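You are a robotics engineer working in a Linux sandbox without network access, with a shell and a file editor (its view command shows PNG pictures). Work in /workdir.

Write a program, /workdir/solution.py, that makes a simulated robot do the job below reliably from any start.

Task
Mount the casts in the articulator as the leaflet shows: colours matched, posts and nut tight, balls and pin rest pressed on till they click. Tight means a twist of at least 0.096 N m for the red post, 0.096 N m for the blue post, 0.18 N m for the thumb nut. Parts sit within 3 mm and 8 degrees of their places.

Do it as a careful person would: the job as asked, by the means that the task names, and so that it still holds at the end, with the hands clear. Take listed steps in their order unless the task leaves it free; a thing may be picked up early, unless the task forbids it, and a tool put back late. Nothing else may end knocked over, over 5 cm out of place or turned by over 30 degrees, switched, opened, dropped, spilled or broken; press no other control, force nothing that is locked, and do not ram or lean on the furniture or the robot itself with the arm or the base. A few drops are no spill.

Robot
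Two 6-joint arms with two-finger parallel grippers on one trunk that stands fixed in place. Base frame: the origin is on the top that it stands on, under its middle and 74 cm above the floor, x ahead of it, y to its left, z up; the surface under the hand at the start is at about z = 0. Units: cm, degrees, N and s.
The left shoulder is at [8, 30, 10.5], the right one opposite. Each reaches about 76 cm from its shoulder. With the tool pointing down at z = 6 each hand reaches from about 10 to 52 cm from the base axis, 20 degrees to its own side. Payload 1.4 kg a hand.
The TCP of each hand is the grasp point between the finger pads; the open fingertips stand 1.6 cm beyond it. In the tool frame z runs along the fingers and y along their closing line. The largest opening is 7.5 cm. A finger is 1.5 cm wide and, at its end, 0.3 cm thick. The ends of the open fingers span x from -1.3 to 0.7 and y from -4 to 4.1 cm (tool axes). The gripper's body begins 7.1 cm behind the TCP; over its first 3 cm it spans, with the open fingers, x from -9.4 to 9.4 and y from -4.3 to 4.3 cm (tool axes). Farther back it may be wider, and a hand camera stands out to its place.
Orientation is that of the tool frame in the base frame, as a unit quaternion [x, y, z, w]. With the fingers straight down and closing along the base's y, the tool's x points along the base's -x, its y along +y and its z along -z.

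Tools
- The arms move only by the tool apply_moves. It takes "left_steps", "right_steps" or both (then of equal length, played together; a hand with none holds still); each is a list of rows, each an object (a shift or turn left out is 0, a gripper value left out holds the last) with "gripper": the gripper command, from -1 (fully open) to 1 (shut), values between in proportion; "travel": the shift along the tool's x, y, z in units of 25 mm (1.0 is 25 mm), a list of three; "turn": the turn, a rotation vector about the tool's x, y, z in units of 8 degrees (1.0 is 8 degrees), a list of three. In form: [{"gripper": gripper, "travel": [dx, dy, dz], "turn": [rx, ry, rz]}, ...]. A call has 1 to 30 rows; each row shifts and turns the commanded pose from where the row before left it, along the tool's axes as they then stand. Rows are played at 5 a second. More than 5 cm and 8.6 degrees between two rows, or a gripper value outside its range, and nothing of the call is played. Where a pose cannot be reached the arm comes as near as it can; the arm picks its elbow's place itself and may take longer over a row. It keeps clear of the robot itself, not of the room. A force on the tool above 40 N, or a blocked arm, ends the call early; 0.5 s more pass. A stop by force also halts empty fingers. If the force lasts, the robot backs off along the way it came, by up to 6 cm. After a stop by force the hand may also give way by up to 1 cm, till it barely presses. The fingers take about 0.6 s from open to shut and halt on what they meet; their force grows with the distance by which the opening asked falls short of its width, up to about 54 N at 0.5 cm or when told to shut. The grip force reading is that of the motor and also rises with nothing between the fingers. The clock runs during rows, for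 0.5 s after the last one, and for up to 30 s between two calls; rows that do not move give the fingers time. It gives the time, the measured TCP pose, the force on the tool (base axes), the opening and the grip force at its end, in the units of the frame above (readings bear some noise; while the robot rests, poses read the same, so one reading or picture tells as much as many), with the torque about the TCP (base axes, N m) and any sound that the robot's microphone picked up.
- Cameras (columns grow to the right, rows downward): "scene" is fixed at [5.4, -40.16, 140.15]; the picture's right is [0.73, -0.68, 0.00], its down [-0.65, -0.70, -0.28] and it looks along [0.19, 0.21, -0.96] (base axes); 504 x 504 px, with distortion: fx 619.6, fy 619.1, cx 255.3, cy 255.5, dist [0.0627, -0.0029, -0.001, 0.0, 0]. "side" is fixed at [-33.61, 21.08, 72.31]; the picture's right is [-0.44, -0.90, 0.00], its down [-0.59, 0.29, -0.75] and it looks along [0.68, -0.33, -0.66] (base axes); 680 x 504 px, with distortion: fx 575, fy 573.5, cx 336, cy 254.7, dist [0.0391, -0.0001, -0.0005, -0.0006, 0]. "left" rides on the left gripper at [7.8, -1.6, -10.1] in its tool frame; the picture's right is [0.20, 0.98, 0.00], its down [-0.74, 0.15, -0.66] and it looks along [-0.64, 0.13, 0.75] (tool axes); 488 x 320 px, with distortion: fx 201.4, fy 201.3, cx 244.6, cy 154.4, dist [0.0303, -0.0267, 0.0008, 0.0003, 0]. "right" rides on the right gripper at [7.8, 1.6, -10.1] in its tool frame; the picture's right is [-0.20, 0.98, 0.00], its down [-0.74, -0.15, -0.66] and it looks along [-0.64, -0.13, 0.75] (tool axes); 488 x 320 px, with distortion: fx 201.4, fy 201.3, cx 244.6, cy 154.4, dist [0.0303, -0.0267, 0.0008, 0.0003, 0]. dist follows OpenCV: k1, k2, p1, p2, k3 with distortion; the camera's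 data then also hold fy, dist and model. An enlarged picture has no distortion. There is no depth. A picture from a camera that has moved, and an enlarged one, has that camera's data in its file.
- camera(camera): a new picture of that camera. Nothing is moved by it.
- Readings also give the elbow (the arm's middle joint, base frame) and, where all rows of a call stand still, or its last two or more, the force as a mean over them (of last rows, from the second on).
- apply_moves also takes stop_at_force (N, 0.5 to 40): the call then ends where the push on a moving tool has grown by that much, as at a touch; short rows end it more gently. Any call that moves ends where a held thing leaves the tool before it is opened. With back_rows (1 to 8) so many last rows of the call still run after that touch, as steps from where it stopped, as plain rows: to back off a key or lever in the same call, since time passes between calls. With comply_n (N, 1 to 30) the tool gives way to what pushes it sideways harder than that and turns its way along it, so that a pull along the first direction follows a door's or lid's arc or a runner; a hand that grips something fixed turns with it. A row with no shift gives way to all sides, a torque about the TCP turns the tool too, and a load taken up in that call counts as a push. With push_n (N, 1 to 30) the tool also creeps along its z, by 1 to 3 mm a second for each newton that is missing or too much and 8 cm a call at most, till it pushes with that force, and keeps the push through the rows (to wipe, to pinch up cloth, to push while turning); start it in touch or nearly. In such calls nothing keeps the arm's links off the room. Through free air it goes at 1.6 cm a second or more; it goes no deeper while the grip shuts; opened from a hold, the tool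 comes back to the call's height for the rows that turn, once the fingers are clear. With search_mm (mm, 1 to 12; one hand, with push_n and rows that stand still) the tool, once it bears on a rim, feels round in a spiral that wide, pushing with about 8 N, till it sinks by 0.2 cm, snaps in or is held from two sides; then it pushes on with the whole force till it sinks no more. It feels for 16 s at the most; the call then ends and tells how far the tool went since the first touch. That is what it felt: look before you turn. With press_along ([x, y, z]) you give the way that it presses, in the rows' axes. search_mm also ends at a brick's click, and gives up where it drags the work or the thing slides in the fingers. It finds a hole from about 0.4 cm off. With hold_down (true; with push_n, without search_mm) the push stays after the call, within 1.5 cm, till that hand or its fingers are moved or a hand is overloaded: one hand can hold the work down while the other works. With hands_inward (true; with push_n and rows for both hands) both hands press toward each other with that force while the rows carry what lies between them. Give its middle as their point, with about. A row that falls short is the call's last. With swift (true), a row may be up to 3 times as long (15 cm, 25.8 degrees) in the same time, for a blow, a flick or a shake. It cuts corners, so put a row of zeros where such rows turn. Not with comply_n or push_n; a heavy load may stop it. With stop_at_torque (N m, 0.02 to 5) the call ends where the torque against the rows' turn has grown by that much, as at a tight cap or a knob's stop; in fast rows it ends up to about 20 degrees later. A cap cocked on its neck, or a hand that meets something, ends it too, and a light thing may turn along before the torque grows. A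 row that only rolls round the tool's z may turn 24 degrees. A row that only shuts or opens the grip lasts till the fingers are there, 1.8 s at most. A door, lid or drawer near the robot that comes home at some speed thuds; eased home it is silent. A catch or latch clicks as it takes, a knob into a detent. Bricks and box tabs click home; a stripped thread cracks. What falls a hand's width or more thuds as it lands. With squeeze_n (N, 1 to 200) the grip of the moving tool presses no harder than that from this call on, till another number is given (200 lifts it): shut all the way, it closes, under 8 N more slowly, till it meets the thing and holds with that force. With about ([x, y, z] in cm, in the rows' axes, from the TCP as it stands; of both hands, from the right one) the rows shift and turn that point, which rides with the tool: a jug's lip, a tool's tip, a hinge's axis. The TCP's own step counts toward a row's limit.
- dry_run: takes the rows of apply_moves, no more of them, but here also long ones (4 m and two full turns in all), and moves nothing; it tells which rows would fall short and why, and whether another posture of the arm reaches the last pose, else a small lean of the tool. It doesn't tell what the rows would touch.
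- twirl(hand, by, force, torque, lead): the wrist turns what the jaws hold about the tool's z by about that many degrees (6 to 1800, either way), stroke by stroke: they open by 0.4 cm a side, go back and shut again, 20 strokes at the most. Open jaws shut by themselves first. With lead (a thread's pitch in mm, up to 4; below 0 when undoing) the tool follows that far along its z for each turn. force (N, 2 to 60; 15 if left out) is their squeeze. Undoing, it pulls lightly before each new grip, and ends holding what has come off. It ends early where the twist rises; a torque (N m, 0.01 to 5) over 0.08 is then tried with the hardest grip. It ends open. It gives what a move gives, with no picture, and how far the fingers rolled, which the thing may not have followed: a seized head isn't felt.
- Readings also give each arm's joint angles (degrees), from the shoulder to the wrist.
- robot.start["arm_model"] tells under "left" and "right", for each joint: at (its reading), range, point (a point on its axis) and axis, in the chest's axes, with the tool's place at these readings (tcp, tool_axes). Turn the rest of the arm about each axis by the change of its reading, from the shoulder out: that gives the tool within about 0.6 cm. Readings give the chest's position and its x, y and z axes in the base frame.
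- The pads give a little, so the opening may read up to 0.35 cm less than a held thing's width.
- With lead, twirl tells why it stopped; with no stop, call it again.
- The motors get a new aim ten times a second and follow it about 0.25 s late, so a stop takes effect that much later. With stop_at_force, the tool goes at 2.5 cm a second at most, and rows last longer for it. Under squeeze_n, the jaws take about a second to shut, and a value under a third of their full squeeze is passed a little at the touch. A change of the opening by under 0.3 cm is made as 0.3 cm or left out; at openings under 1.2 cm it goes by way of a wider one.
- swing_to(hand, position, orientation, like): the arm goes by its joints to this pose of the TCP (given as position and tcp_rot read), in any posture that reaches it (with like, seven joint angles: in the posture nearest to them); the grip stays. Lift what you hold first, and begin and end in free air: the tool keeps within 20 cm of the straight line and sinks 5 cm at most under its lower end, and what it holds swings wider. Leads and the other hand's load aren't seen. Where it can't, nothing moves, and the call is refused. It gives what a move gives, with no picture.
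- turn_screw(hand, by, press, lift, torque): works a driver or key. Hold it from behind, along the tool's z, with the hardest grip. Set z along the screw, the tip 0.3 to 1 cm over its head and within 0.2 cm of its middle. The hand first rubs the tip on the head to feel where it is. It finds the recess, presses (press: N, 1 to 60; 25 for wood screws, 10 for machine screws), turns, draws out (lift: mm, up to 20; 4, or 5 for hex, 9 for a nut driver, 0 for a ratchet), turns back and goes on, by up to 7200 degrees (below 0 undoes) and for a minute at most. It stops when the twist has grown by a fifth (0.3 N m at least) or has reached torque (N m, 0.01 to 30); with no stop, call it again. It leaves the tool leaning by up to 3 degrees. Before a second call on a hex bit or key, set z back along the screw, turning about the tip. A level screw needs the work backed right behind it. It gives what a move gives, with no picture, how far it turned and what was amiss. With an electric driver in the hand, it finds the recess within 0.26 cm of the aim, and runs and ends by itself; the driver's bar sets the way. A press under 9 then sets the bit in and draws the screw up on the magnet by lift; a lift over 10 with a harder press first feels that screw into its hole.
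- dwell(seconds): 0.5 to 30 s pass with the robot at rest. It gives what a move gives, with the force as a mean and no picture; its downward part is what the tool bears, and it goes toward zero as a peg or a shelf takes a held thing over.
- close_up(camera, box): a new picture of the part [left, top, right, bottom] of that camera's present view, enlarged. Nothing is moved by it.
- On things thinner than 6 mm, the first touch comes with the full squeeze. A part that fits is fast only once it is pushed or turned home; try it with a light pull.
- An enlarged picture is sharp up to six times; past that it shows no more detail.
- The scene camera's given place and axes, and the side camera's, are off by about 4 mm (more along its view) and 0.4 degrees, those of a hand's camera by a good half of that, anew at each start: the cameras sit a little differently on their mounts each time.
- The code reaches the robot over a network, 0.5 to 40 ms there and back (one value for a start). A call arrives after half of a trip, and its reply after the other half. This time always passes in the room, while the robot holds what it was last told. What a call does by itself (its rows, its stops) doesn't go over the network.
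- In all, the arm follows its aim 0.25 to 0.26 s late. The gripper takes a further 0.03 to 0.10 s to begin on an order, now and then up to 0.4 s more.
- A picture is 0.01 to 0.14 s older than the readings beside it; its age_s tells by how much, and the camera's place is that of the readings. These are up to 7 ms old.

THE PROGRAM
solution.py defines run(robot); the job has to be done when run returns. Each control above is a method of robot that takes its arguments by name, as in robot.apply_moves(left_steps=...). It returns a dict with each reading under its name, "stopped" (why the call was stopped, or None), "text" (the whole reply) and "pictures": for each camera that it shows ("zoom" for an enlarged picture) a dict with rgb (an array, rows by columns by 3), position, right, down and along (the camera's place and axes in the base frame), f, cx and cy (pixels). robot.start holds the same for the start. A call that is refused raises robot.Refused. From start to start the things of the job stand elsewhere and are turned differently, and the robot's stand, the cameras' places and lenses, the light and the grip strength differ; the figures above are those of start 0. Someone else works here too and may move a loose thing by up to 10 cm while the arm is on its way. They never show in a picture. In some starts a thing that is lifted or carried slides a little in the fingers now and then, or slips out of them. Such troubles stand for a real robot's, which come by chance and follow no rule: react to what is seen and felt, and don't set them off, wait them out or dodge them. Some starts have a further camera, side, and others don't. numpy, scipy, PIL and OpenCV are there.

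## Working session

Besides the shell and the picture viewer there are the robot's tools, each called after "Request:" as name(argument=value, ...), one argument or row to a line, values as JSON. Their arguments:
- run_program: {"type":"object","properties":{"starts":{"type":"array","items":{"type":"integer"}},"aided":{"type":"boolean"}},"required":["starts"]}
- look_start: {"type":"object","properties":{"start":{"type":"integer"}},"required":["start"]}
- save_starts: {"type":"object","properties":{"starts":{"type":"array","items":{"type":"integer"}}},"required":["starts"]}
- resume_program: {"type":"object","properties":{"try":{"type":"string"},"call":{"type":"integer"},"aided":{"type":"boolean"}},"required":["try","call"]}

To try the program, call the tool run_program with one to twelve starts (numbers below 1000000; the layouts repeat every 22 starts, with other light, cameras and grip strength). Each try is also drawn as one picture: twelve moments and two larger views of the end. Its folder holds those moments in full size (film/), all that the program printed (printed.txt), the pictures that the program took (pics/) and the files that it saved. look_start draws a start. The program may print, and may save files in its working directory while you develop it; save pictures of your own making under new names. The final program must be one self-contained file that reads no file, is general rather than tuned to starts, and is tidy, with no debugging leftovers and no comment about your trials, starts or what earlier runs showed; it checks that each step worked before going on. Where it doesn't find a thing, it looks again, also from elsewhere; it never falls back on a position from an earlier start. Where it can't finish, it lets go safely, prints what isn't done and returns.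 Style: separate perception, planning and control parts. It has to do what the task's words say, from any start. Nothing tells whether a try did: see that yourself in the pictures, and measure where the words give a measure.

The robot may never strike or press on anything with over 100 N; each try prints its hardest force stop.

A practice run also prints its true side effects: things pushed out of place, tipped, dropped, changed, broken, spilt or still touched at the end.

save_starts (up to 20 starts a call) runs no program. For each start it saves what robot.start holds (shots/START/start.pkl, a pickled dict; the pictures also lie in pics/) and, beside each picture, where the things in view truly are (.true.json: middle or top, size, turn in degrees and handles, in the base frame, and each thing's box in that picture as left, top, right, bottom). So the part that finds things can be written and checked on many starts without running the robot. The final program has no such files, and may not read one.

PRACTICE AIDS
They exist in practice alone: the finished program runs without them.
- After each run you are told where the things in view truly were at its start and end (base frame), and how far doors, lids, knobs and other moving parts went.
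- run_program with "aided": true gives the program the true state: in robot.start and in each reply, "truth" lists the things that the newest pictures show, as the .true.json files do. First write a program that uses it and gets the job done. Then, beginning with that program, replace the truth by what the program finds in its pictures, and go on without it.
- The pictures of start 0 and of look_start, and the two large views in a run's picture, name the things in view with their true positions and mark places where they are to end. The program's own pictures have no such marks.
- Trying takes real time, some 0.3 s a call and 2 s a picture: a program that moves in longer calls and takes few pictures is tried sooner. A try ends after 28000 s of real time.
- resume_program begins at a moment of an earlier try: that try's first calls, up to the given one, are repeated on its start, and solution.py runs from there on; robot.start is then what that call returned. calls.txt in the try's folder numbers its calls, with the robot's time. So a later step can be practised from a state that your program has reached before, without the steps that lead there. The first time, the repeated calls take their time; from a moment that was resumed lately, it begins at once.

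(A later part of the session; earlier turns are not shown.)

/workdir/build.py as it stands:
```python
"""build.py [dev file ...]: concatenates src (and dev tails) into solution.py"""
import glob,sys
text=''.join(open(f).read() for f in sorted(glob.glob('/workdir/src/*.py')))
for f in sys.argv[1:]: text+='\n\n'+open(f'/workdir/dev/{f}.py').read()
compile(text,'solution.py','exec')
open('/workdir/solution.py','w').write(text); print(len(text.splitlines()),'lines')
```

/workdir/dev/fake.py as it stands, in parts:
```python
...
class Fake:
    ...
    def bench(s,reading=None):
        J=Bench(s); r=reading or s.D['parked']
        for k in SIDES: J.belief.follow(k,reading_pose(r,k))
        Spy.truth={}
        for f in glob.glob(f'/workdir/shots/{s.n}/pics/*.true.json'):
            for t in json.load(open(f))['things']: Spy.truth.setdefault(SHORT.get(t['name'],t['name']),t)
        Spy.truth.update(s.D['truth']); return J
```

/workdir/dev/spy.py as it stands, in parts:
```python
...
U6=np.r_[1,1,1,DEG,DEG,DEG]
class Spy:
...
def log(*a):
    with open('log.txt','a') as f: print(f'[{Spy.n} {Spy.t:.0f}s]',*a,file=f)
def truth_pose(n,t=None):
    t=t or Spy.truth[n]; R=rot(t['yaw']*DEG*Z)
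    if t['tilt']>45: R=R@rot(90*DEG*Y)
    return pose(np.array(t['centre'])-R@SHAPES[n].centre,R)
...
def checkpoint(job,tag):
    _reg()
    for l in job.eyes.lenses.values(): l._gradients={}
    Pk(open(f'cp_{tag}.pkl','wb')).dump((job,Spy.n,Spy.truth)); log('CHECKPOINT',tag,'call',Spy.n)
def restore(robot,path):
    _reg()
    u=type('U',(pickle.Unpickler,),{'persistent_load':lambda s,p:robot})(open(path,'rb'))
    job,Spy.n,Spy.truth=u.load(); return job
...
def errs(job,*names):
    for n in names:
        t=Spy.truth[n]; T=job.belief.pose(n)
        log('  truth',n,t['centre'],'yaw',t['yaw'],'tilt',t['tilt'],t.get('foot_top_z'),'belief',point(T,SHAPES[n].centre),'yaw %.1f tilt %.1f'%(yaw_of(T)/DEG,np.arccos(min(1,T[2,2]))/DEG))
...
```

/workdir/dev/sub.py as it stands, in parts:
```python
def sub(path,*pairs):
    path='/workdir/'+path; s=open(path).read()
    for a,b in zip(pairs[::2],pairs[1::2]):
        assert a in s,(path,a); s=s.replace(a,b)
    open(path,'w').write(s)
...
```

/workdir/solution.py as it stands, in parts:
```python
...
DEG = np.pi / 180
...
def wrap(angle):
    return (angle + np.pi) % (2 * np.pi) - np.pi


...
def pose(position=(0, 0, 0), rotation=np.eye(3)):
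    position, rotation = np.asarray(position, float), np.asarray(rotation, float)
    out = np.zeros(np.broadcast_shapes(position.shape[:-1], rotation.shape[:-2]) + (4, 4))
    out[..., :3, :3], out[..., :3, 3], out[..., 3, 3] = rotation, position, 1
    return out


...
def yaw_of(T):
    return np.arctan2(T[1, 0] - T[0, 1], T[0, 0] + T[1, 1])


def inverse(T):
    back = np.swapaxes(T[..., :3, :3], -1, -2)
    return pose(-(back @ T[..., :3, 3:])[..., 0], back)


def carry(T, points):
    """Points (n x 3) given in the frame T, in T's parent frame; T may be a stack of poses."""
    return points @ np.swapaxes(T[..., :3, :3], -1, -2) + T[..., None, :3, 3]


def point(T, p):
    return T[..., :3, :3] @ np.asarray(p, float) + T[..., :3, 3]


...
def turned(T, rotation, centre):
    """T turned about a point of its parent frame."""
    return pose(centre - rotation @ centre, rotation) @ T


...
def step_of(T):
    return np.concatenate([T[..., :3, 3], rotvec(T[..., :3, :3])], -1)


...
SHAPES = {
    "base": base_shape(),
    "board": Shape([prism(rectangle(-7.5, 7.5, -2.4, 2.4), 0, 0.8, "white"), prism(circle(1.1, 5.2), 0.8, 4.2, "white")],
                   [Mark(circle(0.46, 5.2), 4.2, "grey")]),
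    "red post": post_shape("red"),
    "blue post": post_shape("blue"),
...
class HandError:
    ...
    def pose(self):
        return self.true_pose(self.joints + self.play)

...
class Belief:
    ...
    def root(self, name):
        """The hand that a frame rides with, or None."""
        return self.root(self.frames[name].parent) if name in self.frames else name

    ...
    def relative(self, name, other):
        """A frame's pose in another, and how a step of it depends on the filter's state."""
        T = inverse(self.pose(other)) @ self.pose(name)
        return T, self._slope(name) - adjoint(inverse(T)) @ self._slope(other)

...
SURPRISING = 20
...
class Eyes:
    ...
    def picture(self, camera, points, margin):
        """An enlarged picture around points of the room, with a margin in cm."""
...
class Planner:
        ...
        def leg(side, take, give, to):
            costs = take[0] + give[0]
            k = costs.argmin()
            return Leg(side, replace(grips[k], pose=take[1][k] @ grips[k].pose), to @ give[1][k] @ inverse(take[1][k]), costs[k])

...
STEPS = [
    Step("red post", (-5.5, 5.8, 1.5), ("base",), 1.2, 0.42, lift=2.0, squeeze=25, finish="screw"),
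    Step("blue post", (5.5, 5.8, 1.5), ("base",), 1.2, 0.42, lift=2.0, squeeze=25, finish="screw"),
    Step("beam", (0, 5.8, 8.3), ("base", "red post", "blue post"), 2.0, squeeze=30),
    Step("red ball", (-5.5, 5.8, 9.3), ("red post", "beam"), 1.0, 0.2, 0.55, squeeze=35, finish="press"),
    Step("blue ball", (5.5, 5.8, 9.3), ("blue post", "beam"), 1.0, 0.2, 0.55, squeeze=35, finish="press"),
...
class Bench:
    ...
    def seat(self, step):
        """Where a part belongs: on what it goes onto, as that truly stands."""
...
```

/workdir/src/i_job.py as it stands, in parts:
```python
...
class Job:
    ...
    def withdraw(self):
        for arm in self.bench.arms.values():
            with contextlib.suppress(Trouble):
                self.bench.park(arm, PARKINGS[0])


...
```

```bash
cd /workdir && cat src/i_job.py dev/spy.py dev/tr.py dev/x1.py dev/x2.py dev/fake.py dev/lg.sh dev/view.py dev/sub.py
```

```text
# ======================================================================================
# The job
# ======================================================================================

ATTEMPTS = 7


class Job:
    """Goes through the leaflet's steps, and gets over what goes wrong in each."""

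    def __init__(self, robot):
        self.bench = Bench(robot)
        self.belief, self.placed, self.done = self.bench.belief, set(), []

    def survey(self):
        bench = self.bench
        lost = bench.finder.search("scene", [name for name in SHAPES if name not in IN_BOARD])
        for arm in bench.arms.values():
            bench.park(arm, PARKINGS[0])
        bench.find(lost)

    def keep_track(self):
        """Find again whatever has been moved or lost."""
        loose = [n for n in SHAPES if self.belief.frames[n].parent is None]
        known = self.belief.known(loose)
        lost = self.bench.finder.gone(known) + [n for n in loose if n not in known and n not in SCENERY]
        if lost:
            self.bench.find(lost)

    def attempt(self, step):
        bench = self.bench
        self.keep_track()
        if step.name not in self.placed:
            if self.belief.root(step.name) is None:
                bench.fetch(step)
            bench.place(step)
            self.placed.add(step.name)
        if step.turns:
            bench.screw(step)
        if step.pressed:
            bench.press(step)

    def recover(self, step, trouble, regrip):
        """Get the hand clear, find out where the part is, and put it down if it needs a new grip."""
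        bench, name = self.bench, step.name
        arm = bench.arms[bench.planner.working or "left"]
        arm.call("dwell", seconds=0.5)
        held = self.belief.root(name) == arm.side
        aside, height, _ = bench.astray(step)
        if held and arm.opening > bench.leg.grip.width - 0.7:
            bench.rise(arm, max(step.entry + 1 - height, 1) if aside < 1.5 else 1)
            if regrip or not bench.leg.last:
                self.put_away(name)
        else:
            arm.fingers(min(max(arm.opening, 1) + 1.3, FULL_OPENING))
            bench.rise(arm, 3)
            if held:
                self.find_dropped(step, arm, aside < 0.6)
        if isinstance(trouble, Unseen):
            self.relocate(trouble.name)

    def put_away(self, name):
        bench = self.bench
        legs = bench.planner.put_away(bench.leg.side, name, bench.leg.grip)
        if legs:
            bench.leave(name, legs[0])

    def find_dropped(self, step, arm, over_seat):
        """A part that slipped out right over its seat may have gone on by itself."""
        bench, name = self.bench, step.name
        if over_seat:
            self.belief.put(name, "base", pose(np.add(step.seat, step.rest * Z)), spread((0.2, 0.2, 0.3), 3))
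            bench.check_seated(arm.side, step)
            self.placed.add(name)
        else:
            self.belief.lose(name)

    def relocate(self, name):
        """Search for a thing; one that stood in the board may have been moved with that."""
        self.placed.discard(name)
        if self.belief.frames[name].parent == "board":
            self.bench.find(["board"])
            if self.bench.eyes.look("scene", [name])[name].match > 0.35:
                return
        self.bench.find([name])

    def do(self, step):
        trouble = None
        for attempt in range(ATTEMPTS):
            self.bench.planner.restless = 0.7 * max(attempt - 1, 0)
            try:
                if trouble:
                    self.recover(step, trouble, regrip=attempt % 2 == 0)
                self.attempt(step)
                self.done.append(step.name)
                return
            except Trouble as new:
                trouble = new
        with contextlib.suppress(Trouble):
            self.recover(step, Trouble(), regrip=True)
        raise trouble

    def withdraw(self):
        for arm in self.bench.arms.values():
            with contextlib.suppress(Trouble):
                self.bench.park(arm, PARKINGS[0])


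def run(robot):
    job = Job(robot)
    try:
        job.survey()
        for step in STEPS:
            job.do(step)
    except Trouble as trouble:
        print(f"Stopped: {trouble}. Not done: {', '.join(step.name for step in STEPS if step.name not in job.done)}.")
    job.withdraw()
# ---- dev harness
import pickle, time, os, json, sys, types
np.set_printoptions(precision=2,suppress=True,linewidth=200)
LONG={'base':'articulator base','beam':'cross beam','green plate':'green mounting plate','orange plate':'orange mounting plate','red ball':'red hinge ball','blue ball':'blue hinge ball','board':'parts board','putty tub':'putty base tub'}
SHORT={v:k for k,v in LONG.items()}
U6=np.r_[1,1,1,DEG,DEG,DEG]
class Spy:
    n=0; t=0; truth={}; pics=0
    def __init__(s,robot): s.__dict__['r']=robot; s.__dict__['start']=robot.start; s.__dict__['Refused']=robot.Refused; Spy.note(robot.start)
    def proxy(s,start): s.__dict__['start']=start; return s
    @staticmethod
    def note(r):
        Spy.t=r.get('time_s',Spy.t)
        for t in r.get('truth') or []: Spy.truth[SHORT.get(t['name'],t['name'])]=t
    def __getattr__(s,name):
        def f(**k):
            Spy.n+=1; r=getattr(s.r,name)(**k); Spy.note(r)
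            extra={a:b for a,b in r.items() if not(a.startswith(('left_','right_','chest')) or a in('text','pictures','time_s','truth') or 'joints allow' in a or b is None)}
            if extra and name not in('camera','close_up'): log('    >',name,extra)
            return r
        return f
def log(*a):
    with open('log.txt','a') as f: print(f'[{Spy.n} {Spy.t:.0f}s]',*a,file=f)
def truth_pose(n,t=None):
    t=t or Spy.truth[n]; R=rot(t['yaw']*DEG*Z)
    if t['tilt']>45: R=R@rot(90*DEG*Y)
    return pose(np.array(t['centre'])-R@SHAPES[n].centre,R)
def overlay(pic,items,others=(),up=2):
    im=cv2.resize(pic.rgb[:,:,::-1].astype(np.uint8),None,fx=up,fy=up,interpolation=cv2.INTER_CUBIC)
    for k,(s,T) in enumerate(items):
        o=visible_outline(pic,s,T,items[:k]+items[k+1:]+list(others))
        for p,r in zip(o.pixels,o.rim): cv2.circle(im,tuple(np.round(((p+.5)*up-.5)*16).astype(int)),9,(0,255,0) if r else (0,255,255),-1,cv2.LINE_AA,4)
    return im
_study=Eyes.study
def study(self,picture,camera,names):
    _reg(); os.makedirs('looks',exist_ok=True); b=self.belief; fr=camera+' camera'
    state=pickle.dumps((b,self.openings,self.viewpoints)); before={n:b.relative(n,fr)[0] for n in b.frames if n in SHAPES}
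    t=time.process_time(); fits=_study(self,picture,camera,names); t=time.process_time()-t
    log(f'    look {camera[0]}',' | '.join(f"{n} m{f.match:.2f} l{f.length:.0f} d{norm(point(f.pose,SHAPES[n].centre)-point(before[n],SHAPES[n].centre)):.2f}" for n,f in fits.items() if n in names or n=='base'))
    back=inverse(b.pose(fr))
    cv2.imwrite(f'looks/{Spy.n:04d}.png',picture.rgb[:,:,::-1].astype(np.uint8))
    pickle.dump(dict(state=state,camera=camera,names=names,fits=fits,focal=picture.focal,centre=picture.centre,read=picture.read_pose,truth=dict(Spy.truth),hands=self.arms_in(camera),after={n:back@b.pose(n) for n in before}),open(f'looks/{Spy.n:04d}.pkl','wb'))
    return fits
Eyes.study=study
def _reg():
    m=types.ModuleType('sol'); m.__dict__.update(globals()); sys.modules['sol']=m
    for v in list(globals().values()):
        if isinstance(v,type) and v.__module__ in(__name__,'sol'): v.__module__='sol'
class Pk(pickle.Pickler):
    def persistent_id(s,o): return 'robot' if isinstance(o,Spy) else None
def checkpoint(job,tag):
    _reg()
    for l in job.eyes.lenses.values(): l._gradients={}
    Pk(open(f'cp_{tag}.pkl','wb')).dump((job,Spy.n,Spy.truth)); log('CHECKPOINT',tag,'call',Spy.n)
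def restore(robot,path):
    _reg()
    u=type('U',(pickle.Unpickler,),{'persistent_load':lambda s,p:robot})(open(path,'rb'))
    job,Spy.n,Spy.truth=u.load(); return job
def seed_from_truth(job,start):
    import glob
    for f in glob.glob(f'/workdir/shots/{start}/pics/*.true.json'):
        for t in json.load(open(f))['things']: Spy.truth.setdefault(SHORT.get(t['name'],t['name']),t)
    a,b=(np.array(Spy.truth[n]['centre']) for n in('red post','blue post'))
    Spy.truth.setdefault('board',dict(centre=[b[0],b[1],2.1],yaw=np.arctan2(*(b-a)[1::-1])/DEG,tilt=0))
    for n,t in Spy.truth.items():
        if n=='leaflet': job.belief.put(n,None,flat_pose(*t['centre'][:2],t['yaw']*DEG)@pose((0,-1.9,0))@stances(n)[0],spread(.1,.1))
        elif n in SHAPES:
            T=truth_pose(n); T[2,3]={'red post':.8,'blue post':.8,'incisal pin':1.2}.get(n,.9 if t['tilt']>45 else 0)
            A=adjoint(inverse(pose((0,0,0),T[:3,:3])))
            job.belief.put(n,None,T,A@spread((.2,.2,.01),(.1,.1,0 if n in ROUND_PARTS and t['tilt']<45 else 1.5))@A.T+(spread(0,(2,2,0)) if n=='incisal pin' else 0))
        else: job.planner.obstacles.append((flat_pose(*t['centre'][:2],t['yaw']*DEG,t['centre'][2]),np.array(t['size'])/2+1,0))
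def fresh(robot,path,done):
    """a new Bench from the truth kept in a checkpoint; the first `done` steps are mounted"""
    restore(robot,path); J=Bench(robot.proxy(start_of(start_number()))); seed_from_truth(J,start_number())
    for s in STEPS[:done]: J.belief.put(s.name,'base',pose(s.seat),spread(.05,(.5,.5,.5*(s.name not in ROUND_PARTS))))
    for a in J.arms.values(): a.call('dwell',seconds=.5); a.lose_aim()
    return J
def start_of(n): return pickle.load(open(f'/workdir/shots/{n}/start.pkl','rb'))
def start_number():
    n=int(os.getcwd().split('start')[-1].split('_')[0]); return {6:50,7:51}.get(n%22,n%22)
def errs(job,*names):
    for n in names:
        t=Spy.truth[n]; T=job.belief.pose(n)
        log('  truth',n,t['centre'],'yaw',t['yaw'],'tilt',t['tilt'],t.get('foot_top_z'),'belief',point(T,SHAPES[n].centre),'yaw %.1f tilt %.1f'%(yaw_of(T)/DEG,np.arccos(min(1,T[2,2]))/DEG))
def state(arm,tag=''):
    r=arm.reading; s=arm.side
    log(' ',tag,'pos',arm.pose[:3,3],'aim-read',arm.aim[:3,3]-reading_pose(r,s)[:3,3],'F',arm.force,'T',r[s+'_wrist_torque'],'w',arm.opening,'gf',r[s+'_gripper_force'],'q',(arm.hand.joints/DEG).round(0))
_reg()
DEPTH=[0]
def brief(v):
    if isinstance(v,(Arm,)): return v.side
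    if isinstance(v,Step): return v.name
    if isinstance(v,Grip): return 'grip(tilt %.0f)'%(np.arccos(-v.pose[2,2].clip(-1,1))/DEG*np.sign(v.pose[2,0]+1e-9))
    if isinstance(v,Leg): return f'leg({v.side} {brief(v.grip)} {v.goal[:3,3]} c{v.cost:.1f})'
    if isinstance(v,(float,np.floating)): return '%.2f'%v
    if isinstance(v,(list,tuple)): return '['+' '.join(map(brief,v))+']'
    if isinstance(v,(str,int,bool)) or v is None: return str(v)
    return '.'
def traced(cls,name,after=None,quiet=False):
    f=getattr(cls,name)
    def g(self,*a,**k):
        if not quiet: log('|'*DEPTH[0]+name,*map(brief,a))
        DEPTH[0]+=1
        try: r=f(self,*a,**k)
        except Trouble as e: log('|'*DEPTH[0]+'TROUBLE in',name,e); raise
        finally: DEPTH[0]-=1
        if after: after(self,r,*a,**k)
        return r
    setattr(cls,name,g)
def seat_err(J,name):
    t=Spy.truth.get(name); B=truth_pose('base'); B[2,3]=0; s=[s for s in STEPS if s.name==name][0]
    c=point(inverse(B),t['centre']); T=J.belief.relative(name,'base')[0]
    log(f"   = {name}: true xy {c[:2]-s.seat[:2]-SHAPES[name].centre[:2]} z {t['foot_top_z']} yaw {wrap((t['yaw']-Spy.truth['base']['yaw'])*DEG)/DEG:.0f} tilt {t['tilt']} | belief {T[:3,3]-s.seat} yaw {yaw_of(T)/DEG:.1f} tilt {np.arccos(min(1,T[2,2]))/DEG:.1f}")
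def _glide(arm,r,T,*a,**k):
    if k.get('learn')==False: log('   glide: miss',arm.pose[:3,3]-T[:3,3],'F',arm.force,*[(Spy.truth[n]['foot_top_z'][0],Spy.truth[n]['tilt']) for n in SHAPES if n in arm.belief.frames and arm.belief.root(n)==arm.side])
def _call(arm,r,control,*a,**k):
    if arm.aim_known and control=='apply_moves':
        W=np.r_[r[arm.side+'_contact_force'],np.array(r[arm.side+'_wrist_torque'])*100]
        with open('lag.txt','a') as f: print(*(arm.chain.solve(arm.aim)[0]-arm.hand.joints),*(arm.chain.rates(arm.hand.joints).T@W/100),*(arm.hand.joints),file=f)
traced(Arm,'call',_call,True); traced(Arm,'glide',_glide,True)
traced(Arm,'fingers',lambda arm,r,*a,**k:log('   fingers',arm.opening,r[arm.side+'_gripper_force'],k),True)
traced(Arm,'trace',lambda arm,r,*a,**k:log('   trace Tz',arm.reading[arm.side+'_wrist_torque'][2],'w',arm.opening),True)
traced(Planner,'transfer',lambda s,r,*a:log('   plan',brief(r)),True); traced(Planner,'sweep',lambda s,r,*a:log('   sweep',brief(r)),True)
traced(Bench,'calibrate',lambda J,r,arm:log('   cal',arm.hand.values[:3],arm.hand.values[3:11]/DEG,'mount',J.belief.frames[arm.side+' camera'].pose[:3,3]))
traced(Bench,'reach_for',lambda J,r,arm,name,grip,lift:errs(J,name),True)
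traced(Bench,'take',lambda J,r,arm,step,grip,lift:log('   in hand',step_of(J.belief.frames[step.name].pose@grip.pose)/U6))
traced(Bench,'line_up',lambda J,r,arm,name,onto,goal,h:seat_err(J,name),True)
traced(Bench,'lower',lambda J,r,arm,step,goal:seat_err(J,step.name))
traced(Bench,'let_go',None,True); traced(Bench,'set_down',lambda J,r,arm,name,T:errs(J,name)); traced(Bench,'sink',lambda J,r,arm,step,g,aside:log('   sank to %.2f'%r,aside,'true',Spy.truth[step.name]['foot_top_z'][0],Spy.truth[step.name]['tilt']),True)
traced(Bench,'mount',lambda J,r,step:seat_err(J,step.name)); traced(Bench,'press',lambda J,r,step:seat_err(J,step.name)); traced(Arm,'bear_down',lambda arm,r,T,at,f:log('   bear',f,point(arm.pose,at)-point(T,at),arm.force),True); traced(Bench,'screw',lambda J,r,step:seat_err(J,step.name))
def look_at(J,tag):
    p=J.eyes.picture('scene',carry(J.belief.pose('base'),np.array([[-8,-9,0],[8,9,14],[8,-9,0],[-8,9,14.]])),1); cv2.imwrite(f'scene_{tag}.png',p.rgb[:,:,::-1].astype(np.uint8))

def steps(J,ks):
    for k in ks:
        s=STEPS[k]; J.mount(s); checkpoint(J,f'm{k}')
        if s.finish: getattr(J,s.finish)(s); checkpoint(J,f'f{k}')
        look_at(J,k)
def _sur(b,r,name,*a):
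    if r>SURPRISING: log('     surprise',name,'%.0f'%r)
traced(Belief,'surprise',_sur,True)
def run(robot):
    robot=Spy(robot); J=Bench(robot); seed_from_truth(J,start_number())
    for k,s in enumerate(STEPS[:4]):
        J.mount(s); checkpoint(J,f'm{k}')
        if s.finish=='screw': J.screw(s); checkpoint(J,f'f{k}')
def run(robot):
    robot=Spy(robot); J=Bench(robot); seed_from_truth(J,start_number())
    R,L=J.arms['right'],J.arms['left']
    J.go(R,np.array([-15,-22,106,75,90,0])*DEG)
    other=arm_balls(R.hand,'right',R.hand.joints,7.5)
    for x,z,yaw,lean in((24,12,0,15),(34,12,-90,15),(14,14,-60,20),(30,18,-140,35),(24,8,-100,10),(8,12,-90,10)):
        T=pose((x,10,z),rot(lean*DEG*-X)@rot(yaw*DEG*Z)@DOWN); q,sl=L.hand.joints_for(T)
        if sl<0: log('skip',x,z,yaw); continue
        try: J.go(L,q)
        except Trouble as e: log(e); continue
        aims=[shifted(L.aim,-1.4*k*Y) for k in range(31)]
        rows=[rows_between(a,b)[0] for a,b in zip(aims,aims[1:])]
        r=robot.r.dry_run(left_steps=rows); log(x,z,yaw,r['text'][:420].replace('\n',' '))
        qs,sl=L.chain.solve(np.array(aims)); B=arm_balls(L.hand,'left',qs,7.5)
        d=(norm(B[:,:,None,:3]-other[:,:3])-B[:,:,None,3]-other[:,3]).min((1,2))
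        log('   ',' '.join(f'{k}:{v:.0f}'+'!'*int(s<0) for k,(v,s) in enumerate(zip(d,sl)) if k>8))
from env import *
FAKES=[0,1,4,5,12,15,20]
def undist(p):
    K=np.array([[p['f'],0,p['cx']-.5],[0,p.get('fy',p['f']),p['cy']-.5],[0,0,1]]); K2=K.copy(); K2[1,1]=K2[0,0]
    return dict(p,rgb=cv2.undistort(p['rgb'],K,np.array(p.get('dist',[0]*5),float),None,K2))
def crop(p,box,size):
    """emulated close_up of the pinhole picture p, whose f is `scale` times the lens's"""
    k=size[0]/(box[2]-box[0]); s=p.get('scale',1); q=k/s
    M=np.array([[q,0,(0.5*q-.5)-box[0]*k],[0,q,(0.5*q-.5)-box[1]*k]])
    src=p['rgb'] if q>.7 else cv2.GaussianBlur(p['rgb'],(0,0),.4/q)
    return dict(p,rgb=cv2.warpAffine(src,M,tuple(size),flags=cv2.INTER_LINEAR),f=p['f']*q,cx=p['cx']*q-box[0]*k,cy=p['cy']*q-box[1]*k)
class Fake:
    def __init__(s,n):
        s.D=D=pickle.load(open(f'/workdir/runs/028_start{n}/data.pkl','rb')); s.start=D['start']; s.n=n; s.shots=0
        o=D['over']; cache=f'/workdir/runs/028_start{n}/even.npy'
        if os.path.exists(cache):
            D.pop('tiles'); s.views={'scene':dict(o,rgb=np.load(cache),f=o['f']*6,cx=o['cx']*6,cy=o['cy']*6,scale=6)}; return
        big=np.zeros((3024,3024,3),np.uint8); f=o['f']*6; cx,cy=o['cx']*6,o['cy']*6
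        for t in D.pop('tiles').values():
            k=f/t['f']; M=np.array([[k,0,cx-.5-k*(t['cx']-.5)],[0,k,cy-.5-k*(t['cy']-.5)]])
            assert np.allclose(t['along'],o['along'],atol=2e-3)
            x0,y0=max(int(M[0,2])-6,0),max(int(M[1,2])-6,0); M[:,2]-=(x0,y0); v=big[y0:y0+530,x0:x0+530]
            w=cv2.warpAffine(t['rgb'],M,v.shape[1::-1],borderMode=cv2.BORDER_REPLICATE); m=cv2.warpAffine(np.ones((504,504),np.uint8),M,v.shape[1::-1],flags=cv2.INTER_NEAREST)>0
            ref=cv2.warpAffine(o['rgb'],np.array([[6,0,2.5-x0],[0,6,2.5-y0]],float),v.shape[1::-1],borderMode=cv2.BORDER_REPLICATE)
            g=np.median((ref[m].astype(np.float32)+2)/(w[m]+2.),0); w=(w*g).clip(0,255).astype(np.uint8)
            m|=v.sum(2)==0; v[m]=w[m]
        s.views={'scene':dict(o,rgb=big,f=f,cx=cx,cy=cy,scale=6)}; np.save(cache,big)
    def close_up(s,camera,box):
        s.shots+=1
        if camera=='scene' and box[2]-box[0]>503: return {'pictures':{'zoom':s.D['over']}}
        return {'pictures':{'zoom':crop(s.views[camera],box,s.start['pictures'][camera]['rgb'].shape[1::-1])}}
    def bench(s,reading=None):
        J=Bench(s); r=reading or s.D['parked']
        for k in SIDES: J.belief.follow(k,reading_pose(r,k))
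        Spy.truth={}
        for f in glob.glob(f'/workdir/shots/{s.n}/pics/*.true.json'):
            for t in json.load(open(f))['things']: Spy.truth.setdefault(SHORT.get(t['name'],t['name']),t)
        Spy.truth.update(s.D['truth']); return J
#!/bin/bash
# lg.sh run [from pattern] [to pattern]: short log ; V=1 for glides, V=2 also looks
f=$(ls -d /workdir/runs/$1*|head -1)/log.txt
case ${V:-0} in 0) x="     look \|CHECKP\|glide:\|bear \|fingers \||take\||lower\|surprise\|trace";; 1) x="     look \|CHECKP";; *) x=CHECKP;; esac
sed -n "/${2:-.}/,/${3:-NOTHING}/p" $f | grep -v "$x" | cut -c1-${W:-150}
"""view.py run call[,call..] [cols] [raw]: overlays of saved looks -> pics/m1.png"""
import sys,glob
src=''.join(open(f).read() for f in sorted(glob.glob('/workdir/src/*.py')))+open('/workdir/dev/spy.py').read()
exec(compile(src,'sol','exec'))
sys.path.insert(0,'/workdir/dev')
from rect import tile,out
def load_look(run,n):
    d=pickle.load(open(f'/workdir/runs/{run}/looks/{n:04d}.pkl','rb')); R=d['read']
    d['pic']=Picture(dict(rgb=cv2.imread(f'/workdir/runs/{run}/looks/{n:04d}.png')[:,:,::-1],f=d['focal'],cx=d['centre'][0]+.5,cy=d['centre'][1]+.5,position=R[:3,3],right=R[:3,0],down=R[:3,1],along=R[:3,2]))
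    return d
def looks_of(run): return sorted(int(f[-8:-4]) for f in glob.glob(f'/workdir/runs/{run}/looks/*.png'))
if __name__=='__main__':
    run=sys.argv[1]; have=looks_of(run); ns=[]
    for a in sys.argv[2].split(','):
        lo,hi=(a.split('-')*2)[:2]; ns+=[n for n in have if int(lo)<=n<=int(hi)]
    cols=int(sys.argv[3]) if len(sys.argv)>3 else 3; ims=[]
    for n in ns:
        d=load_look(run,n); up=1.6 if cols<=2 else 1.08 if cols==3 else .82
        if d['camera']=='scene': up*=.66
        im=overlay(d['pic'],[] if len(sys.argv)>4 else [(SHAPES[k],f.pose) for k,f in d['fits'].items()],[(hand_shape(w) if isinstance(w,float) else w,T) for w,T in d['hands']],up)
        cv2.putText(im,str(n),(4,16),0,.55,(255,0,255),2); ims.append(im)
    out(tile(ims,cols))
def sub(path,*pairs):
    path='/workdir/'+path; s=open(path).read()
    for a,b in zip(pairs[::2],pairs[1::2]):
        assert a in s,(path,a); s=s.replace(a,b)
    open(path,'w').write(s)
def between(path,a,b,new):
    path='/workdir/'+path; s=open(path).read(); i=s.index(a); j=s.index(b,i+1) if b else len(s)
    open(path,'w').write(s[:i]+new+s[j:])
```

```bash
cd /workdir && cat > dev/tr.py <<'EOF'
import traceback
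DEPTH=[0]
def brief(v):
    if isinstance(v,(Arm,)): return v.side
    if isinstance(v,Step): return v.name
    if isinstance(v,Grip): return 'grip(tilt %.0f%s)'%(np.arccos(-v.pose[2,2].clip(-1,1))/DEG*np.sign(v.pose[2,0]+1e-9),' skew %.0f'%(v.skew/DEG) if v.skew else '')
    if isinstance(v,Leg): return f'leg({v.side} {brief(v.grip)} {v.goal[:3,3]} c{v.cost:.1f} {"last" if v.last else "relay"})'
    if isinstance(v,(float,np.floating)): return '%.2f'%v
    if isinstance(v,(list,tuple)): return '['+', '.join(map(brief,v))+']'
    if isinstance(v,(str,int,bool,Trouble)) or v is None: return str(v)
    return '.'
def traced(cls,name,after=None,quiet=False):
    f=getattr(cls,name)
    def g(self,*a,**k):
        if not quiet: log('|'*DEPTH[0]+name,*map(brief,a))
        DEPTH[0]+=1
        try: r=f(self,*a,**k)
        except Trouble as e:
            if not hasattr(e,'told'): e.told=1; log('|'*DEPTH[0]+'TROUBLE in',name,':',e,'@',[x.name for x in traceback.extract_tb(e.__traceback__) if x.name!='g'])
            raise
        finally: DEPTH[0]-=1
        if after:
            try: after(self,r,*a,**k)
            except KeyError: pass
        return r
    setattr(cls,name,g)
def seat_err(J,name):
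    t=Spy.truth[name]; B=truth_pose('base'); B[2,3]=0; s=[s for s in STEPS if s.name==name][0]
    c=point(inverse(B),t['centre']); T=J.belief.relative(name,'base')[0]
    log(f"   = {name}: true xy {c[:2]-s.seat[:2]-SHAPES[name].centre[:2]} z {t['foot_top_z']} yaw {wrap((t['yaw']-Spy.truth['base']['yaw'])*DEG)/DEG:.0f} tilt {t['tilt']} | belief {T[:3,3]-s.seat} yaw {yaw_of(T)/DEG:.1f} tilt {np.arccos(min(1,T[2,2]))/DEG:.1f}")
def _glide(arm,r,T,*a,**k):
    if k.get('learn')==False: log('   glide: miss',arm.pose[:3,3]-T[:3,3],'F',arm.force,*[(Spy.truth[n]['foot_top_z'][0],Spy.truth[n]['tilt']) for n in SHAPES if n in Spy.truth and arm.belief.root(n)==arm.side])
traced(Arm,'glide',_glide,True)
traced(Arm,'fingers',lambda arm,r,*a,**k:log('   fingers',arm.opening,r[arm.side+'_gripper_force'],k),True)
traced(Planner,'next_leg',lambda s,r,*a:log('   plan',brief(r),s.parking[0]/DEG),True); traced(Planner,'sweep',lambda s,r,*a:log('   sweep',brief(r)),True)
traced(Bench,'calibrate',lambda J,r,arm:log('   cal',arm.hand.values[:3],arm.hand.values[3:11]/DEG,'mount',J.belief.frames[arm.side+' camera'].pose[:3,3]))
traced(Bench,'reach_for',lambda J,r,arm,name,grip,lift:errs(J,name),True)
traced(Bench,'take',lambda J,r,arm,step,grip:log('   in hand',step_of(J.belief.frames[step.name].pose@grip.pose)/U6))
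traced(Bench,'line_up',lambda J,r,arm,name,onto,goal,h:seat_err(J,name),True)
traced(Bench,'lower',lambda J,r,arm,step,goal:seat_err(J,step.name))
traced(Bench,'set_down',lambda J,r,arm,name,T:errs(J,name)); traced(Bench,'leave',lambda J,r,name,leg:errs(J,name),True)
traced(Bench,'sink',lambda J,r,arm,step,g,aside:log('   sank to %.2f'%r,aside,*([Spy.truth[step.name]['foot_top_z'][0],Spy.truth[step.name]['tilt']] if step.name in Spy.truth else [])),True)
traced(Bench,'astray',lambda J,r,step:log('   astray %.2f %.2f %.1f'%(r[0],r[1],r[2]/DEG)),True)
traced(Bench,'stroke',lambda J,r,arm,step,grip,angle,sq,*a,**k:log(f'   stroke {angle/DEG:.0f} sq {sq} Tz {r:.3f} turns {J.turned[step.name]/TURN:.2f}',Spy.truth.get(step.name,{}).get('foot_top_z'),*([('%.0f'%wrap((Spy.truth['upper cast']['yaw']-Spy.truth['base']['yaw'])*DEG).__truediv__(DEG))] if step.name=='thumb nut' and 'base' in Spy.truth else [])),True)
traced(Bench,'press',lambda J,r,step:seat_err(J,step.name)); traced(Arm,'bear_down',lambda arm,r,T,at,f:log('   bear',f,point(arm.pose,at)-point(T,at),arm.force),True); traced(Bench,'screw',lambda J,r,step:seat_err(J,step.name))
traced(Bench,'find'); traced(Bench,'sight',None,True); traced(Bench,'check_seated',None,True)
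traced(Finder,'search',lambda s,r,camera,names:log('   search',camera,len(names),'lost',r),True)
traced(Finder,'gone',lambda s,r,names:r and log('   gone',r),True)
traced(Job,'recover'); traced(Job,'attempt',None,True)
def look_at(J,tag):
    p=J.eyes.picture('scene',carry(J.belief.pose('base'),np.array([[-8,-9,0],[8,9,14],[8,-9,0],[-8,9,14.]])),1); cv2.imwrite(f'scene_{tag}.png',p.rgb[:,:,::-1].astype(np.uint8))
def _done(job,r,step):
    checkpoint(job,STEPS.index(step)+1); log('DONE',step.name,'cpu %.0f'%time.process_time(),time.strftime('%H:%M')); seat_err(job.bench,step.name)
traced(Job,'do',_done); traced(Job,'survey',lambda job,r:checkpoint(job,0))
def _sur(b,r,name,*a):
    if r>SURPRISING: log('     surprise',name,'%.0f'%r)
traced(Belief,'surprise',_sur,True)
_run=run
def run(robot):
    try: _run(Spy(robot)); log('END')
    except Exception: log('CRASH',traceback.format_exc()); raise
def go_on(robot,path,upto=99):
    job=restore(Spy(robot),path)
    try:
        for step in STEPS[len(job.done):upto]: job.do(step)
    except Trouble as e: log('STOPPED',e)
    except Exception: log('CRASH',traceback.format_exc()); raise
    job.withdraw(); log('END')
EOF
python3 - <<'EOF'
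import sys; sys.path.insert(0,'/workdir/dev')
from sub import *
sub('dev/spy.py',"for l in job.eyes.lenses","for l in job.bench.eyes.lenses")
EOF
python3 build.py spy tr && python3 -m pyflakes solution.py 2>&1 | head -20; df -h /workdir | tail -1; du -sh runs; du -sh runs/025_start16/*
```

```text
2734 lines
python3.13: No module named pyflakes
/dev/vda        252G  3.8G   78G   5% /
2.2G	runs
20K	runs/025_start16/calls.txt
7.6M	runs/025_start16/cp_f13.pkl
7.1M	runs/025_start16/cp_m11.pkl
7.2M	runs/025_start16/cp_m12.pkl
7.6M	runs/025_start16/cp_m13.pkl
2.3M	runs/025_start16/film
1.2M	runs/025_start16/film.png
76K	runs/025_start16/lag.txt
32K	runs/025_start16/log.txt
156M	runs/025_start16/looks
26M	runs/025_start16/pics
0	runs/025_start16/printed.txt
320K	runs/025_start16/scene_11.png
320K	runs/025_start16/scene_12.png
320K	runs/025_start16/scene_13.png
104K	runs/025_start16/solution.py
```

```bash
cd /workdir && cat > dev/lint.py <<'EOF'
"""undefined globals, unknown attributes and unused definitions in the built src"""
import glob,ast,dis,builtins,types,re,numpy,cv2,itertools,functools,contextlib
from scipy.spatial.transform import Rotation
src=''.join(open(f).read() for f in sorted(glob.glob('/workdir/src/*.py')))
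code=compile(src,'s','exec'); G={'__name__':'builtins'}; exec(code,G)
def walk(c):
    yield c
    for k in c.co_consts:
        if isinstance(k,types.CodeType): yield from walk(k)
for c in walk(code):
    for i in dis.get_instructions(c):
        if i.opname=='LOAD_GLOBAL' and i.argval not in G and not hasattr(builtins,i.argval): print('undefined',i.argval,c.co_name,i.positions.lineno)
t=ast.parse(src); defs=set()
for n in ast.walk(t):
    if isinstance(n,(ast.FunctionDef,ast.ClassDef)): defs.add(n.name)
    if isinstance(n,ast.Attribute) and isinstance(n.ctx,ast.Store): defs.add(n.attr)
    if isinstance(n,ast.Name) and isinstance(n.ctx,ast.Store) and (n.col_offset==0 or n.id.isupper()): defs.add(n.id)
    if isinstance(n,ast.AnnAssign): defs.add(n.target.id)
ext=set().union(*map(dir,(numpy,numpy.ndarray,numpy.linalg,numpy.random,numpy.random.Generator,numpy.add,cv2,itertools,functools,contextlib,Rotation,list,dict,set,str,slice)))
for n in ast.walk(t):
    if isinstance(n,ast.Attribute) and n.attr not in defs|ext: print('attr?',n.attr,n.lineno)
for d in sorted(defs):
    if len(re.findall(r'\b%s\b'%d,src))<2 and not d.startswith('__'): print('unused',d)
print('long lines',sum(len(l)>120 for l in src.splitlines()),'of',len(src.splitlines()))
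EOF
python3 dev/lint.py
```

```text
attr? close_up 858
attr? close_up 862
attr? Refused 1969
long lines 34 of 2574
```

Request:
run_program(
  starts=[16,2,3,9],
  aided=true,
)

```text
start 16: the program ran to its end; ended at 1131 s after 736 calls; force stops 0; side effects: none; picture: runs/031_start16/film.png
truly, at the start (base frame, cm): articulator base middle [19.6, -3.1, 1.4], turned 102.0 degrees; cross beam middle [31.6, 15.5, 0.5], turned -85.0 degrees; green mounting plate middle [21.0, -18.6, 0.8], turned 132.0 degrees; lower cast middle [20.6, -29.6, 1.9], turned -117.0 degrees; wax bite middle [29.7, -41.5, 0.5], turned 132.0 degrees; upper cast middle [40.8, -10.6, 2.2], turned -45.0 degrees; orange mounting plate middle [41.9, -21.2, 1.5], turned 17.0 degrees; upper arm middle [44.2, 20.0, 0.8], turned -110.0 degrees; incisal pin middle [23.9, 11.1, 7.0], turned -99.0 degrees; red post middle [25.6, 21.3, 5.2], turned -99.0 degrees; red hinge ball middle [33.8, -31.8, 0.9], turned 81.0 degrees; blue post middle [24.8, 16.1, 5.2], turned -99.0 degrees; blue hinge ball middle [39.2, 6.5, 0.9], turned -116.0 degrees; pin rest middle [36.3, 42.5, 0.6], turned -133.0 degrees; thumb nut middle [40.2, -44.1, 0.8], turned -70.0 degrees; parts board middle [24.8, 16.1, 2.1], turned -99.0 degrees
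truly, at the end (base frame, cm): articulator base middle [19.5, -3.0, 1.4], turned 101.0 degrees; cross beam middle [13.2, -4.3, 8.8], turned -79.0 degrees; green mounting plate middle [18.9, -3.2, 2.3], turned 101.0 degrees; lower cast middle [18.9, -3.2, 4.4], turned 101.0 degrees; wax bite middle [29.7, -41.5, 0.5], turned 132.0 degrees; upper cast middle [40.8, -10.6, 2.2], turned -45.0 degrees; orange mounting plate middle [41.9, -21.2, 1.5], turned 17.0 degrees; upper arm middle [44.2, 20.0, 0.8], turned -110.0 degrees; incisal pin middle [23.9, 11.1, 7.0], turned -99.0 degrees; red post middle [14.3, -9.7, 5.9], turned -54.0 degrees; red hinge ball middle [14.3, -9.7, 10.6], turned -76.0 degrees; blue post middle [12.2, 1.1, 5.9], turned 169.0 degrees; blue hinge ball middle [12.2, 1.1, 10.6], turned 89.0 degrees; pin rest middle [25.6, -1.8, 2.1], turned 137.0 degrees; thumb nut middle [40.2, -44.1, 0.8], turned -70.0 degrees; parts board middle [24.8, 16.1, 2.1], turned -99.0 degrees
Stopped: the lower cast is not where it was. Not done: lower cast, wax bite, upper cast, orange plate, upper arm, incisal pin, thumb nut.

start 2: the program ran to its end; ended at 1025 s after 887 calls; force stops 1, the hardest at 40 N; side effects: none; picture: runs/031_start2/film.png
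truly, at the start (base frame, cm): articulator base middle [35.0, 8.5, 1.4], turned -137.0 degrees; cross beam middle [48.2, 23.5, 0.5], turned -159.0 degrees; green mounting plate middle [8.8, -10.3, 0.8], turned -39.0 degrees; lower cast middle [19.6, 23.9, 1.9], turned -174.0 degrees; wax bite middle [16.9, -23.8, 0.5], turned -154.0 degrees; upper cast middle [19.1, -6.2, 2.2], turned -123.0 degrees; orange mounting plate middle [12.9, 11.9, 1.5], turned -63.0 degrees; upper arm middle [32.4, 41.3, 0.8], turned -134.0 degrees; incisal pin middle [39.7, 26.1, 7.0], turned -135.0 degrees; red post middle [46.9, 33.3, 5.2], turned -135.0 degrees; red hinge ball middle [29.9, -6.0, 0.9], turned 78.0 degrees; blue post middle [43.3, 29.6, 5.2], turned -135.0 degrees; blue hinge ball middle [58.7, 23.5, 0.9], turned 24.0 degrees; pin rest middle [61.8, 33.0, 0.6], turned 127.0 degrees; thumb nut middle [13.1, -16.2, 0.8], turned 68.0 degrees; parts board middle [43.3, 29.6, 2.1], turned -135.0 degrees
truly, at the end (base frame, cm): articulator base middle [35.0, 8.5, 1.4], turned -137.0 degrees; cross beam middle [39.4, 3.7, 8.8], turned 43.0 degrees; green mounting plate middle [35.4, 8.0, 2.3], turned -137.0 degrees; lower cast middle [35.4, 7.9, 4.4], turned -137.0 degrees; wax bite middle [17.3, -24.1, 0.5], turned -155.0 degrees; upper cast middle [19.4, -6.1, 2.2], turned -118.0 degrees; orange mounting plate middle [12.9, 11.9, 1.5], turned -63.0 degrees; upper arm middle [32.4, 41.3, 0.8], turned -134.0 degrees; incisal pin middle [39.7, 26.1, 7.0], turned -135.0 degrees; red post middle [43.4, 7.6, 5.9], turned -165.0 degrees; red hinge ball middle [43.4, 7.6, 10.6], turned 75.0 degrees; blue post middle [35.4, 0.0, 5.9], turned 150.0 degrees; blue hinge ball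 middle [35.4, 0.0, 10.6], turned -179.0 degrees; pin rest middle [30.8, 12.9, 2.1], turned 67.0 degrees; thumb nut middle [13.1, -16.2, 0.8], turned 68.0 degrees; putty base tub middle [21.9, -44.5, 3.8], turned -125.0 degrees
Stopped: the fingers missed the wax bite. Not done: wax bite, upper cast, orange plate, upper arm, incisal pin, thumb nut.

start 3: the program ran to its end; ended at 758 s after 641 calls; force stops 3, the hardest at 52 N; side effects: none; picture: runs/031_start3/film.png
truly, at the start (base frame, cm): articulator base middle [38.9, 11.2, 1.4], turned -14.0 degrees; cross beam middle [55.3, 30.4, 0.5], turned -143.0 degrees; green mounting plate middle [17.9, 24.9, 0.8], turned -98.0 degrees; lower cast middle [14.7, 6.2, 1.9], turned -94.0 degrees; wax bite middle [20.6, -28.4, 0.5], turned 93.0 degrees; upper cast middle [32.7, 31.6, 2.2], turned -152.0 degrees; orange mounting plate middle [15.9, -11.3, 1.5], turned -68.0 degrees; upper arm middle [61.2, 19.3, 0.8], turned -37.0 degrees; incisal pin middle [45.0, 32.1, 7.0], turned -118.0 degrees; red post middle [49.9, 41.1, 5.2], turned -118.0 degrees; red hinge ball middle [22.4, -15.7, 0.9], turned 162.0 degrees; blue post middle [47.5, 36.5, 5.2], turned -118.0 degrees; blue hinge ball middle [67.1, 37.0, 0.9], turned -137.0 degrees; pin rest middle [68.9, 44.3, 0.6], turned 141.0 degrees; thumb nut middle [21.4, -4.5, 0.8], turned -120.0 degrees; putty base tub middle [25.5, -41.0, 3.8], turned -125.0 degrees
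truly, at the end (base frame, cm): articulator base middle [37.5, 15.8, 1.4], turned -42.0 degrees; cross beam middle [41.8, 20.5, 8.8], turned 138.0 degrees; green mounting plate middle [30.2, 5.2, 0.8], turned -171.0 degrees; lower cast middle [14.7, 6.2, 1.9], turned -94.0 degrees; wax bite middle [20.6, -28.4, 0.5], turned 93.0 degrees; upper cast middle [32.7, 31.6, 2.2], turned -152.0 degrees; orange mounting plate middle [15.9, -11.3, 1.5], turned -68.0 degrees; upper arm middle [61.2, 19.3, 0.8], turned -37.0 degrees; incisal pin middle [45.0, 32.1, 7.0], turned -118.0 degrees; red post middle [37.8, 24.2, 5.9], turned -177.0 degrees; red hinge ball middle [37.8, 24.2, 10.6], turned -174.0 degrees; blue post middle [45.9, 16.8, 5.9], turned 153.0 degrees; blue hinge ball middle [45.9, 16.8, 10.6], turned -163.0 degrees; pin rest middle [68.9, 44.3, 0.6], turned 141.0 degrees; thumb nut middle [21.4, -4.5, 0.8], turned -120.0 degrees; putty base tub middle [25.5, -41.0, 3.8], turned -125.0 degrees
Stopped: the left arm was stopped on its way: stopped in row 4 (left hand): the force on the tool passed its limit at 41 N (the readings are from after the stop); the commanded pose is now the measured one. Not done: green plate, pin rest, lower cast, wax bite, upper cast, orange plate, upper arm, incisal pin, thumb nut.

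start 9: the program ran to its end; ended at 724 s after 761 calls; force stops 5, the hardest at 110 N; side effects: none; picture: runs/031_start9/film.png
truly, at the start (base frame, cm): articulator base middle [22.7, 26.1, 1.4], turned 140.0 degrees; cross beam middle [43.6, 30.9, 0.5], turned -104.0 degrees; green mounting plate middle [4.7, -13.6, 0.8], turned -74.0 degrees; lower cast middle [23.7, -1.1, 1.9], turned 56.0 degrees; wax bite middle [9.0, 11.8, 0.5], turned -75.0 degrees; upper cast middle [15.4, 2.8, 2.2], turned 48.0 degrees; orange mounting plate middle [29.1, 11.4, 1.5], turned -81.0 degrees; upper arm middle [64.7, 28.7, 0.8], turned 65.0 degrees; incisal pin middle [35.9, 38.2, 7.0], turned -133.0 degrees; red post middle [42.9, 45.6, 5.2], turned -133.0 degrees; red hinge ball middle [14.1, -19.4, 0.9], turned 156.0 degrees; blue post middle [39.4, 41.8, 5.2], turned -133.0 degrees; blue hinge ball middle [37.1, 13.6, 0.9], turned 167.0 degrees; pin rest middle [51.8, 49.7, 0.6], turned 82.0 degrees; thumb nut middle [21.2, 8.7, 0.8], turned -172.0 degrees; putty base tub middle [21.9, -37.5, 3.8], turned -125.0 degrees
truly, at the end (base frame, cm): articulator base middle [21.4, 30.4, 1.4], turned 148.0 degrees; cross beam middle [43.6, 30.9, 0.5], turned -104.0 degrees; green mounting plate middle [4.7, -13.6, 0.8], turned -74.0 degrees; lower cast middle [23.7, -1.1, 1.9], turned 56.0 degrees; wax bite middle [9.0, 11.8, 0.5], turned -75.0 degrees; upper cast middle [15.4, 2.8, 2.2], turned 48.0 degrees; orange mounting plate middle [29.1, 11.4, 1.5], turned -81.0 degrees; upper arm middle [64.7, 28.7, 0.8], turned 65.0 degrees; incisal pin middle [33.7, 39.5, 7.0], turned -143.0 degrees; red post middle [40.6, 46.4, 5.2], turned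 -141.0 degrees; red hinge ball middle [14.1, -19.4, 0.9], turned 156.0 degrees; blue post middle [42.1, 19.4, 0.9], turned -102.0 degrees; blue hinge ball middle [37.1, 13.6, 0.9], turned 167.0 degrees; pin rest middle [51.8, 49.7, 0.6], turned 82.0 degrees; thumb nut middle [21.2, 8.7, 0.8], turned -172.0 degrees; putty base tub middle [21.9, -37.5, 3.8], turned -125.0 degrees
Stopped: something is in the right arm's way. Not done: blue post, red post, beam, blue ball, red ball, green plate, pin rest, lower cast, wax bite, upper cast, orange plate, upper arm, incisal pin, thumb nut.
```

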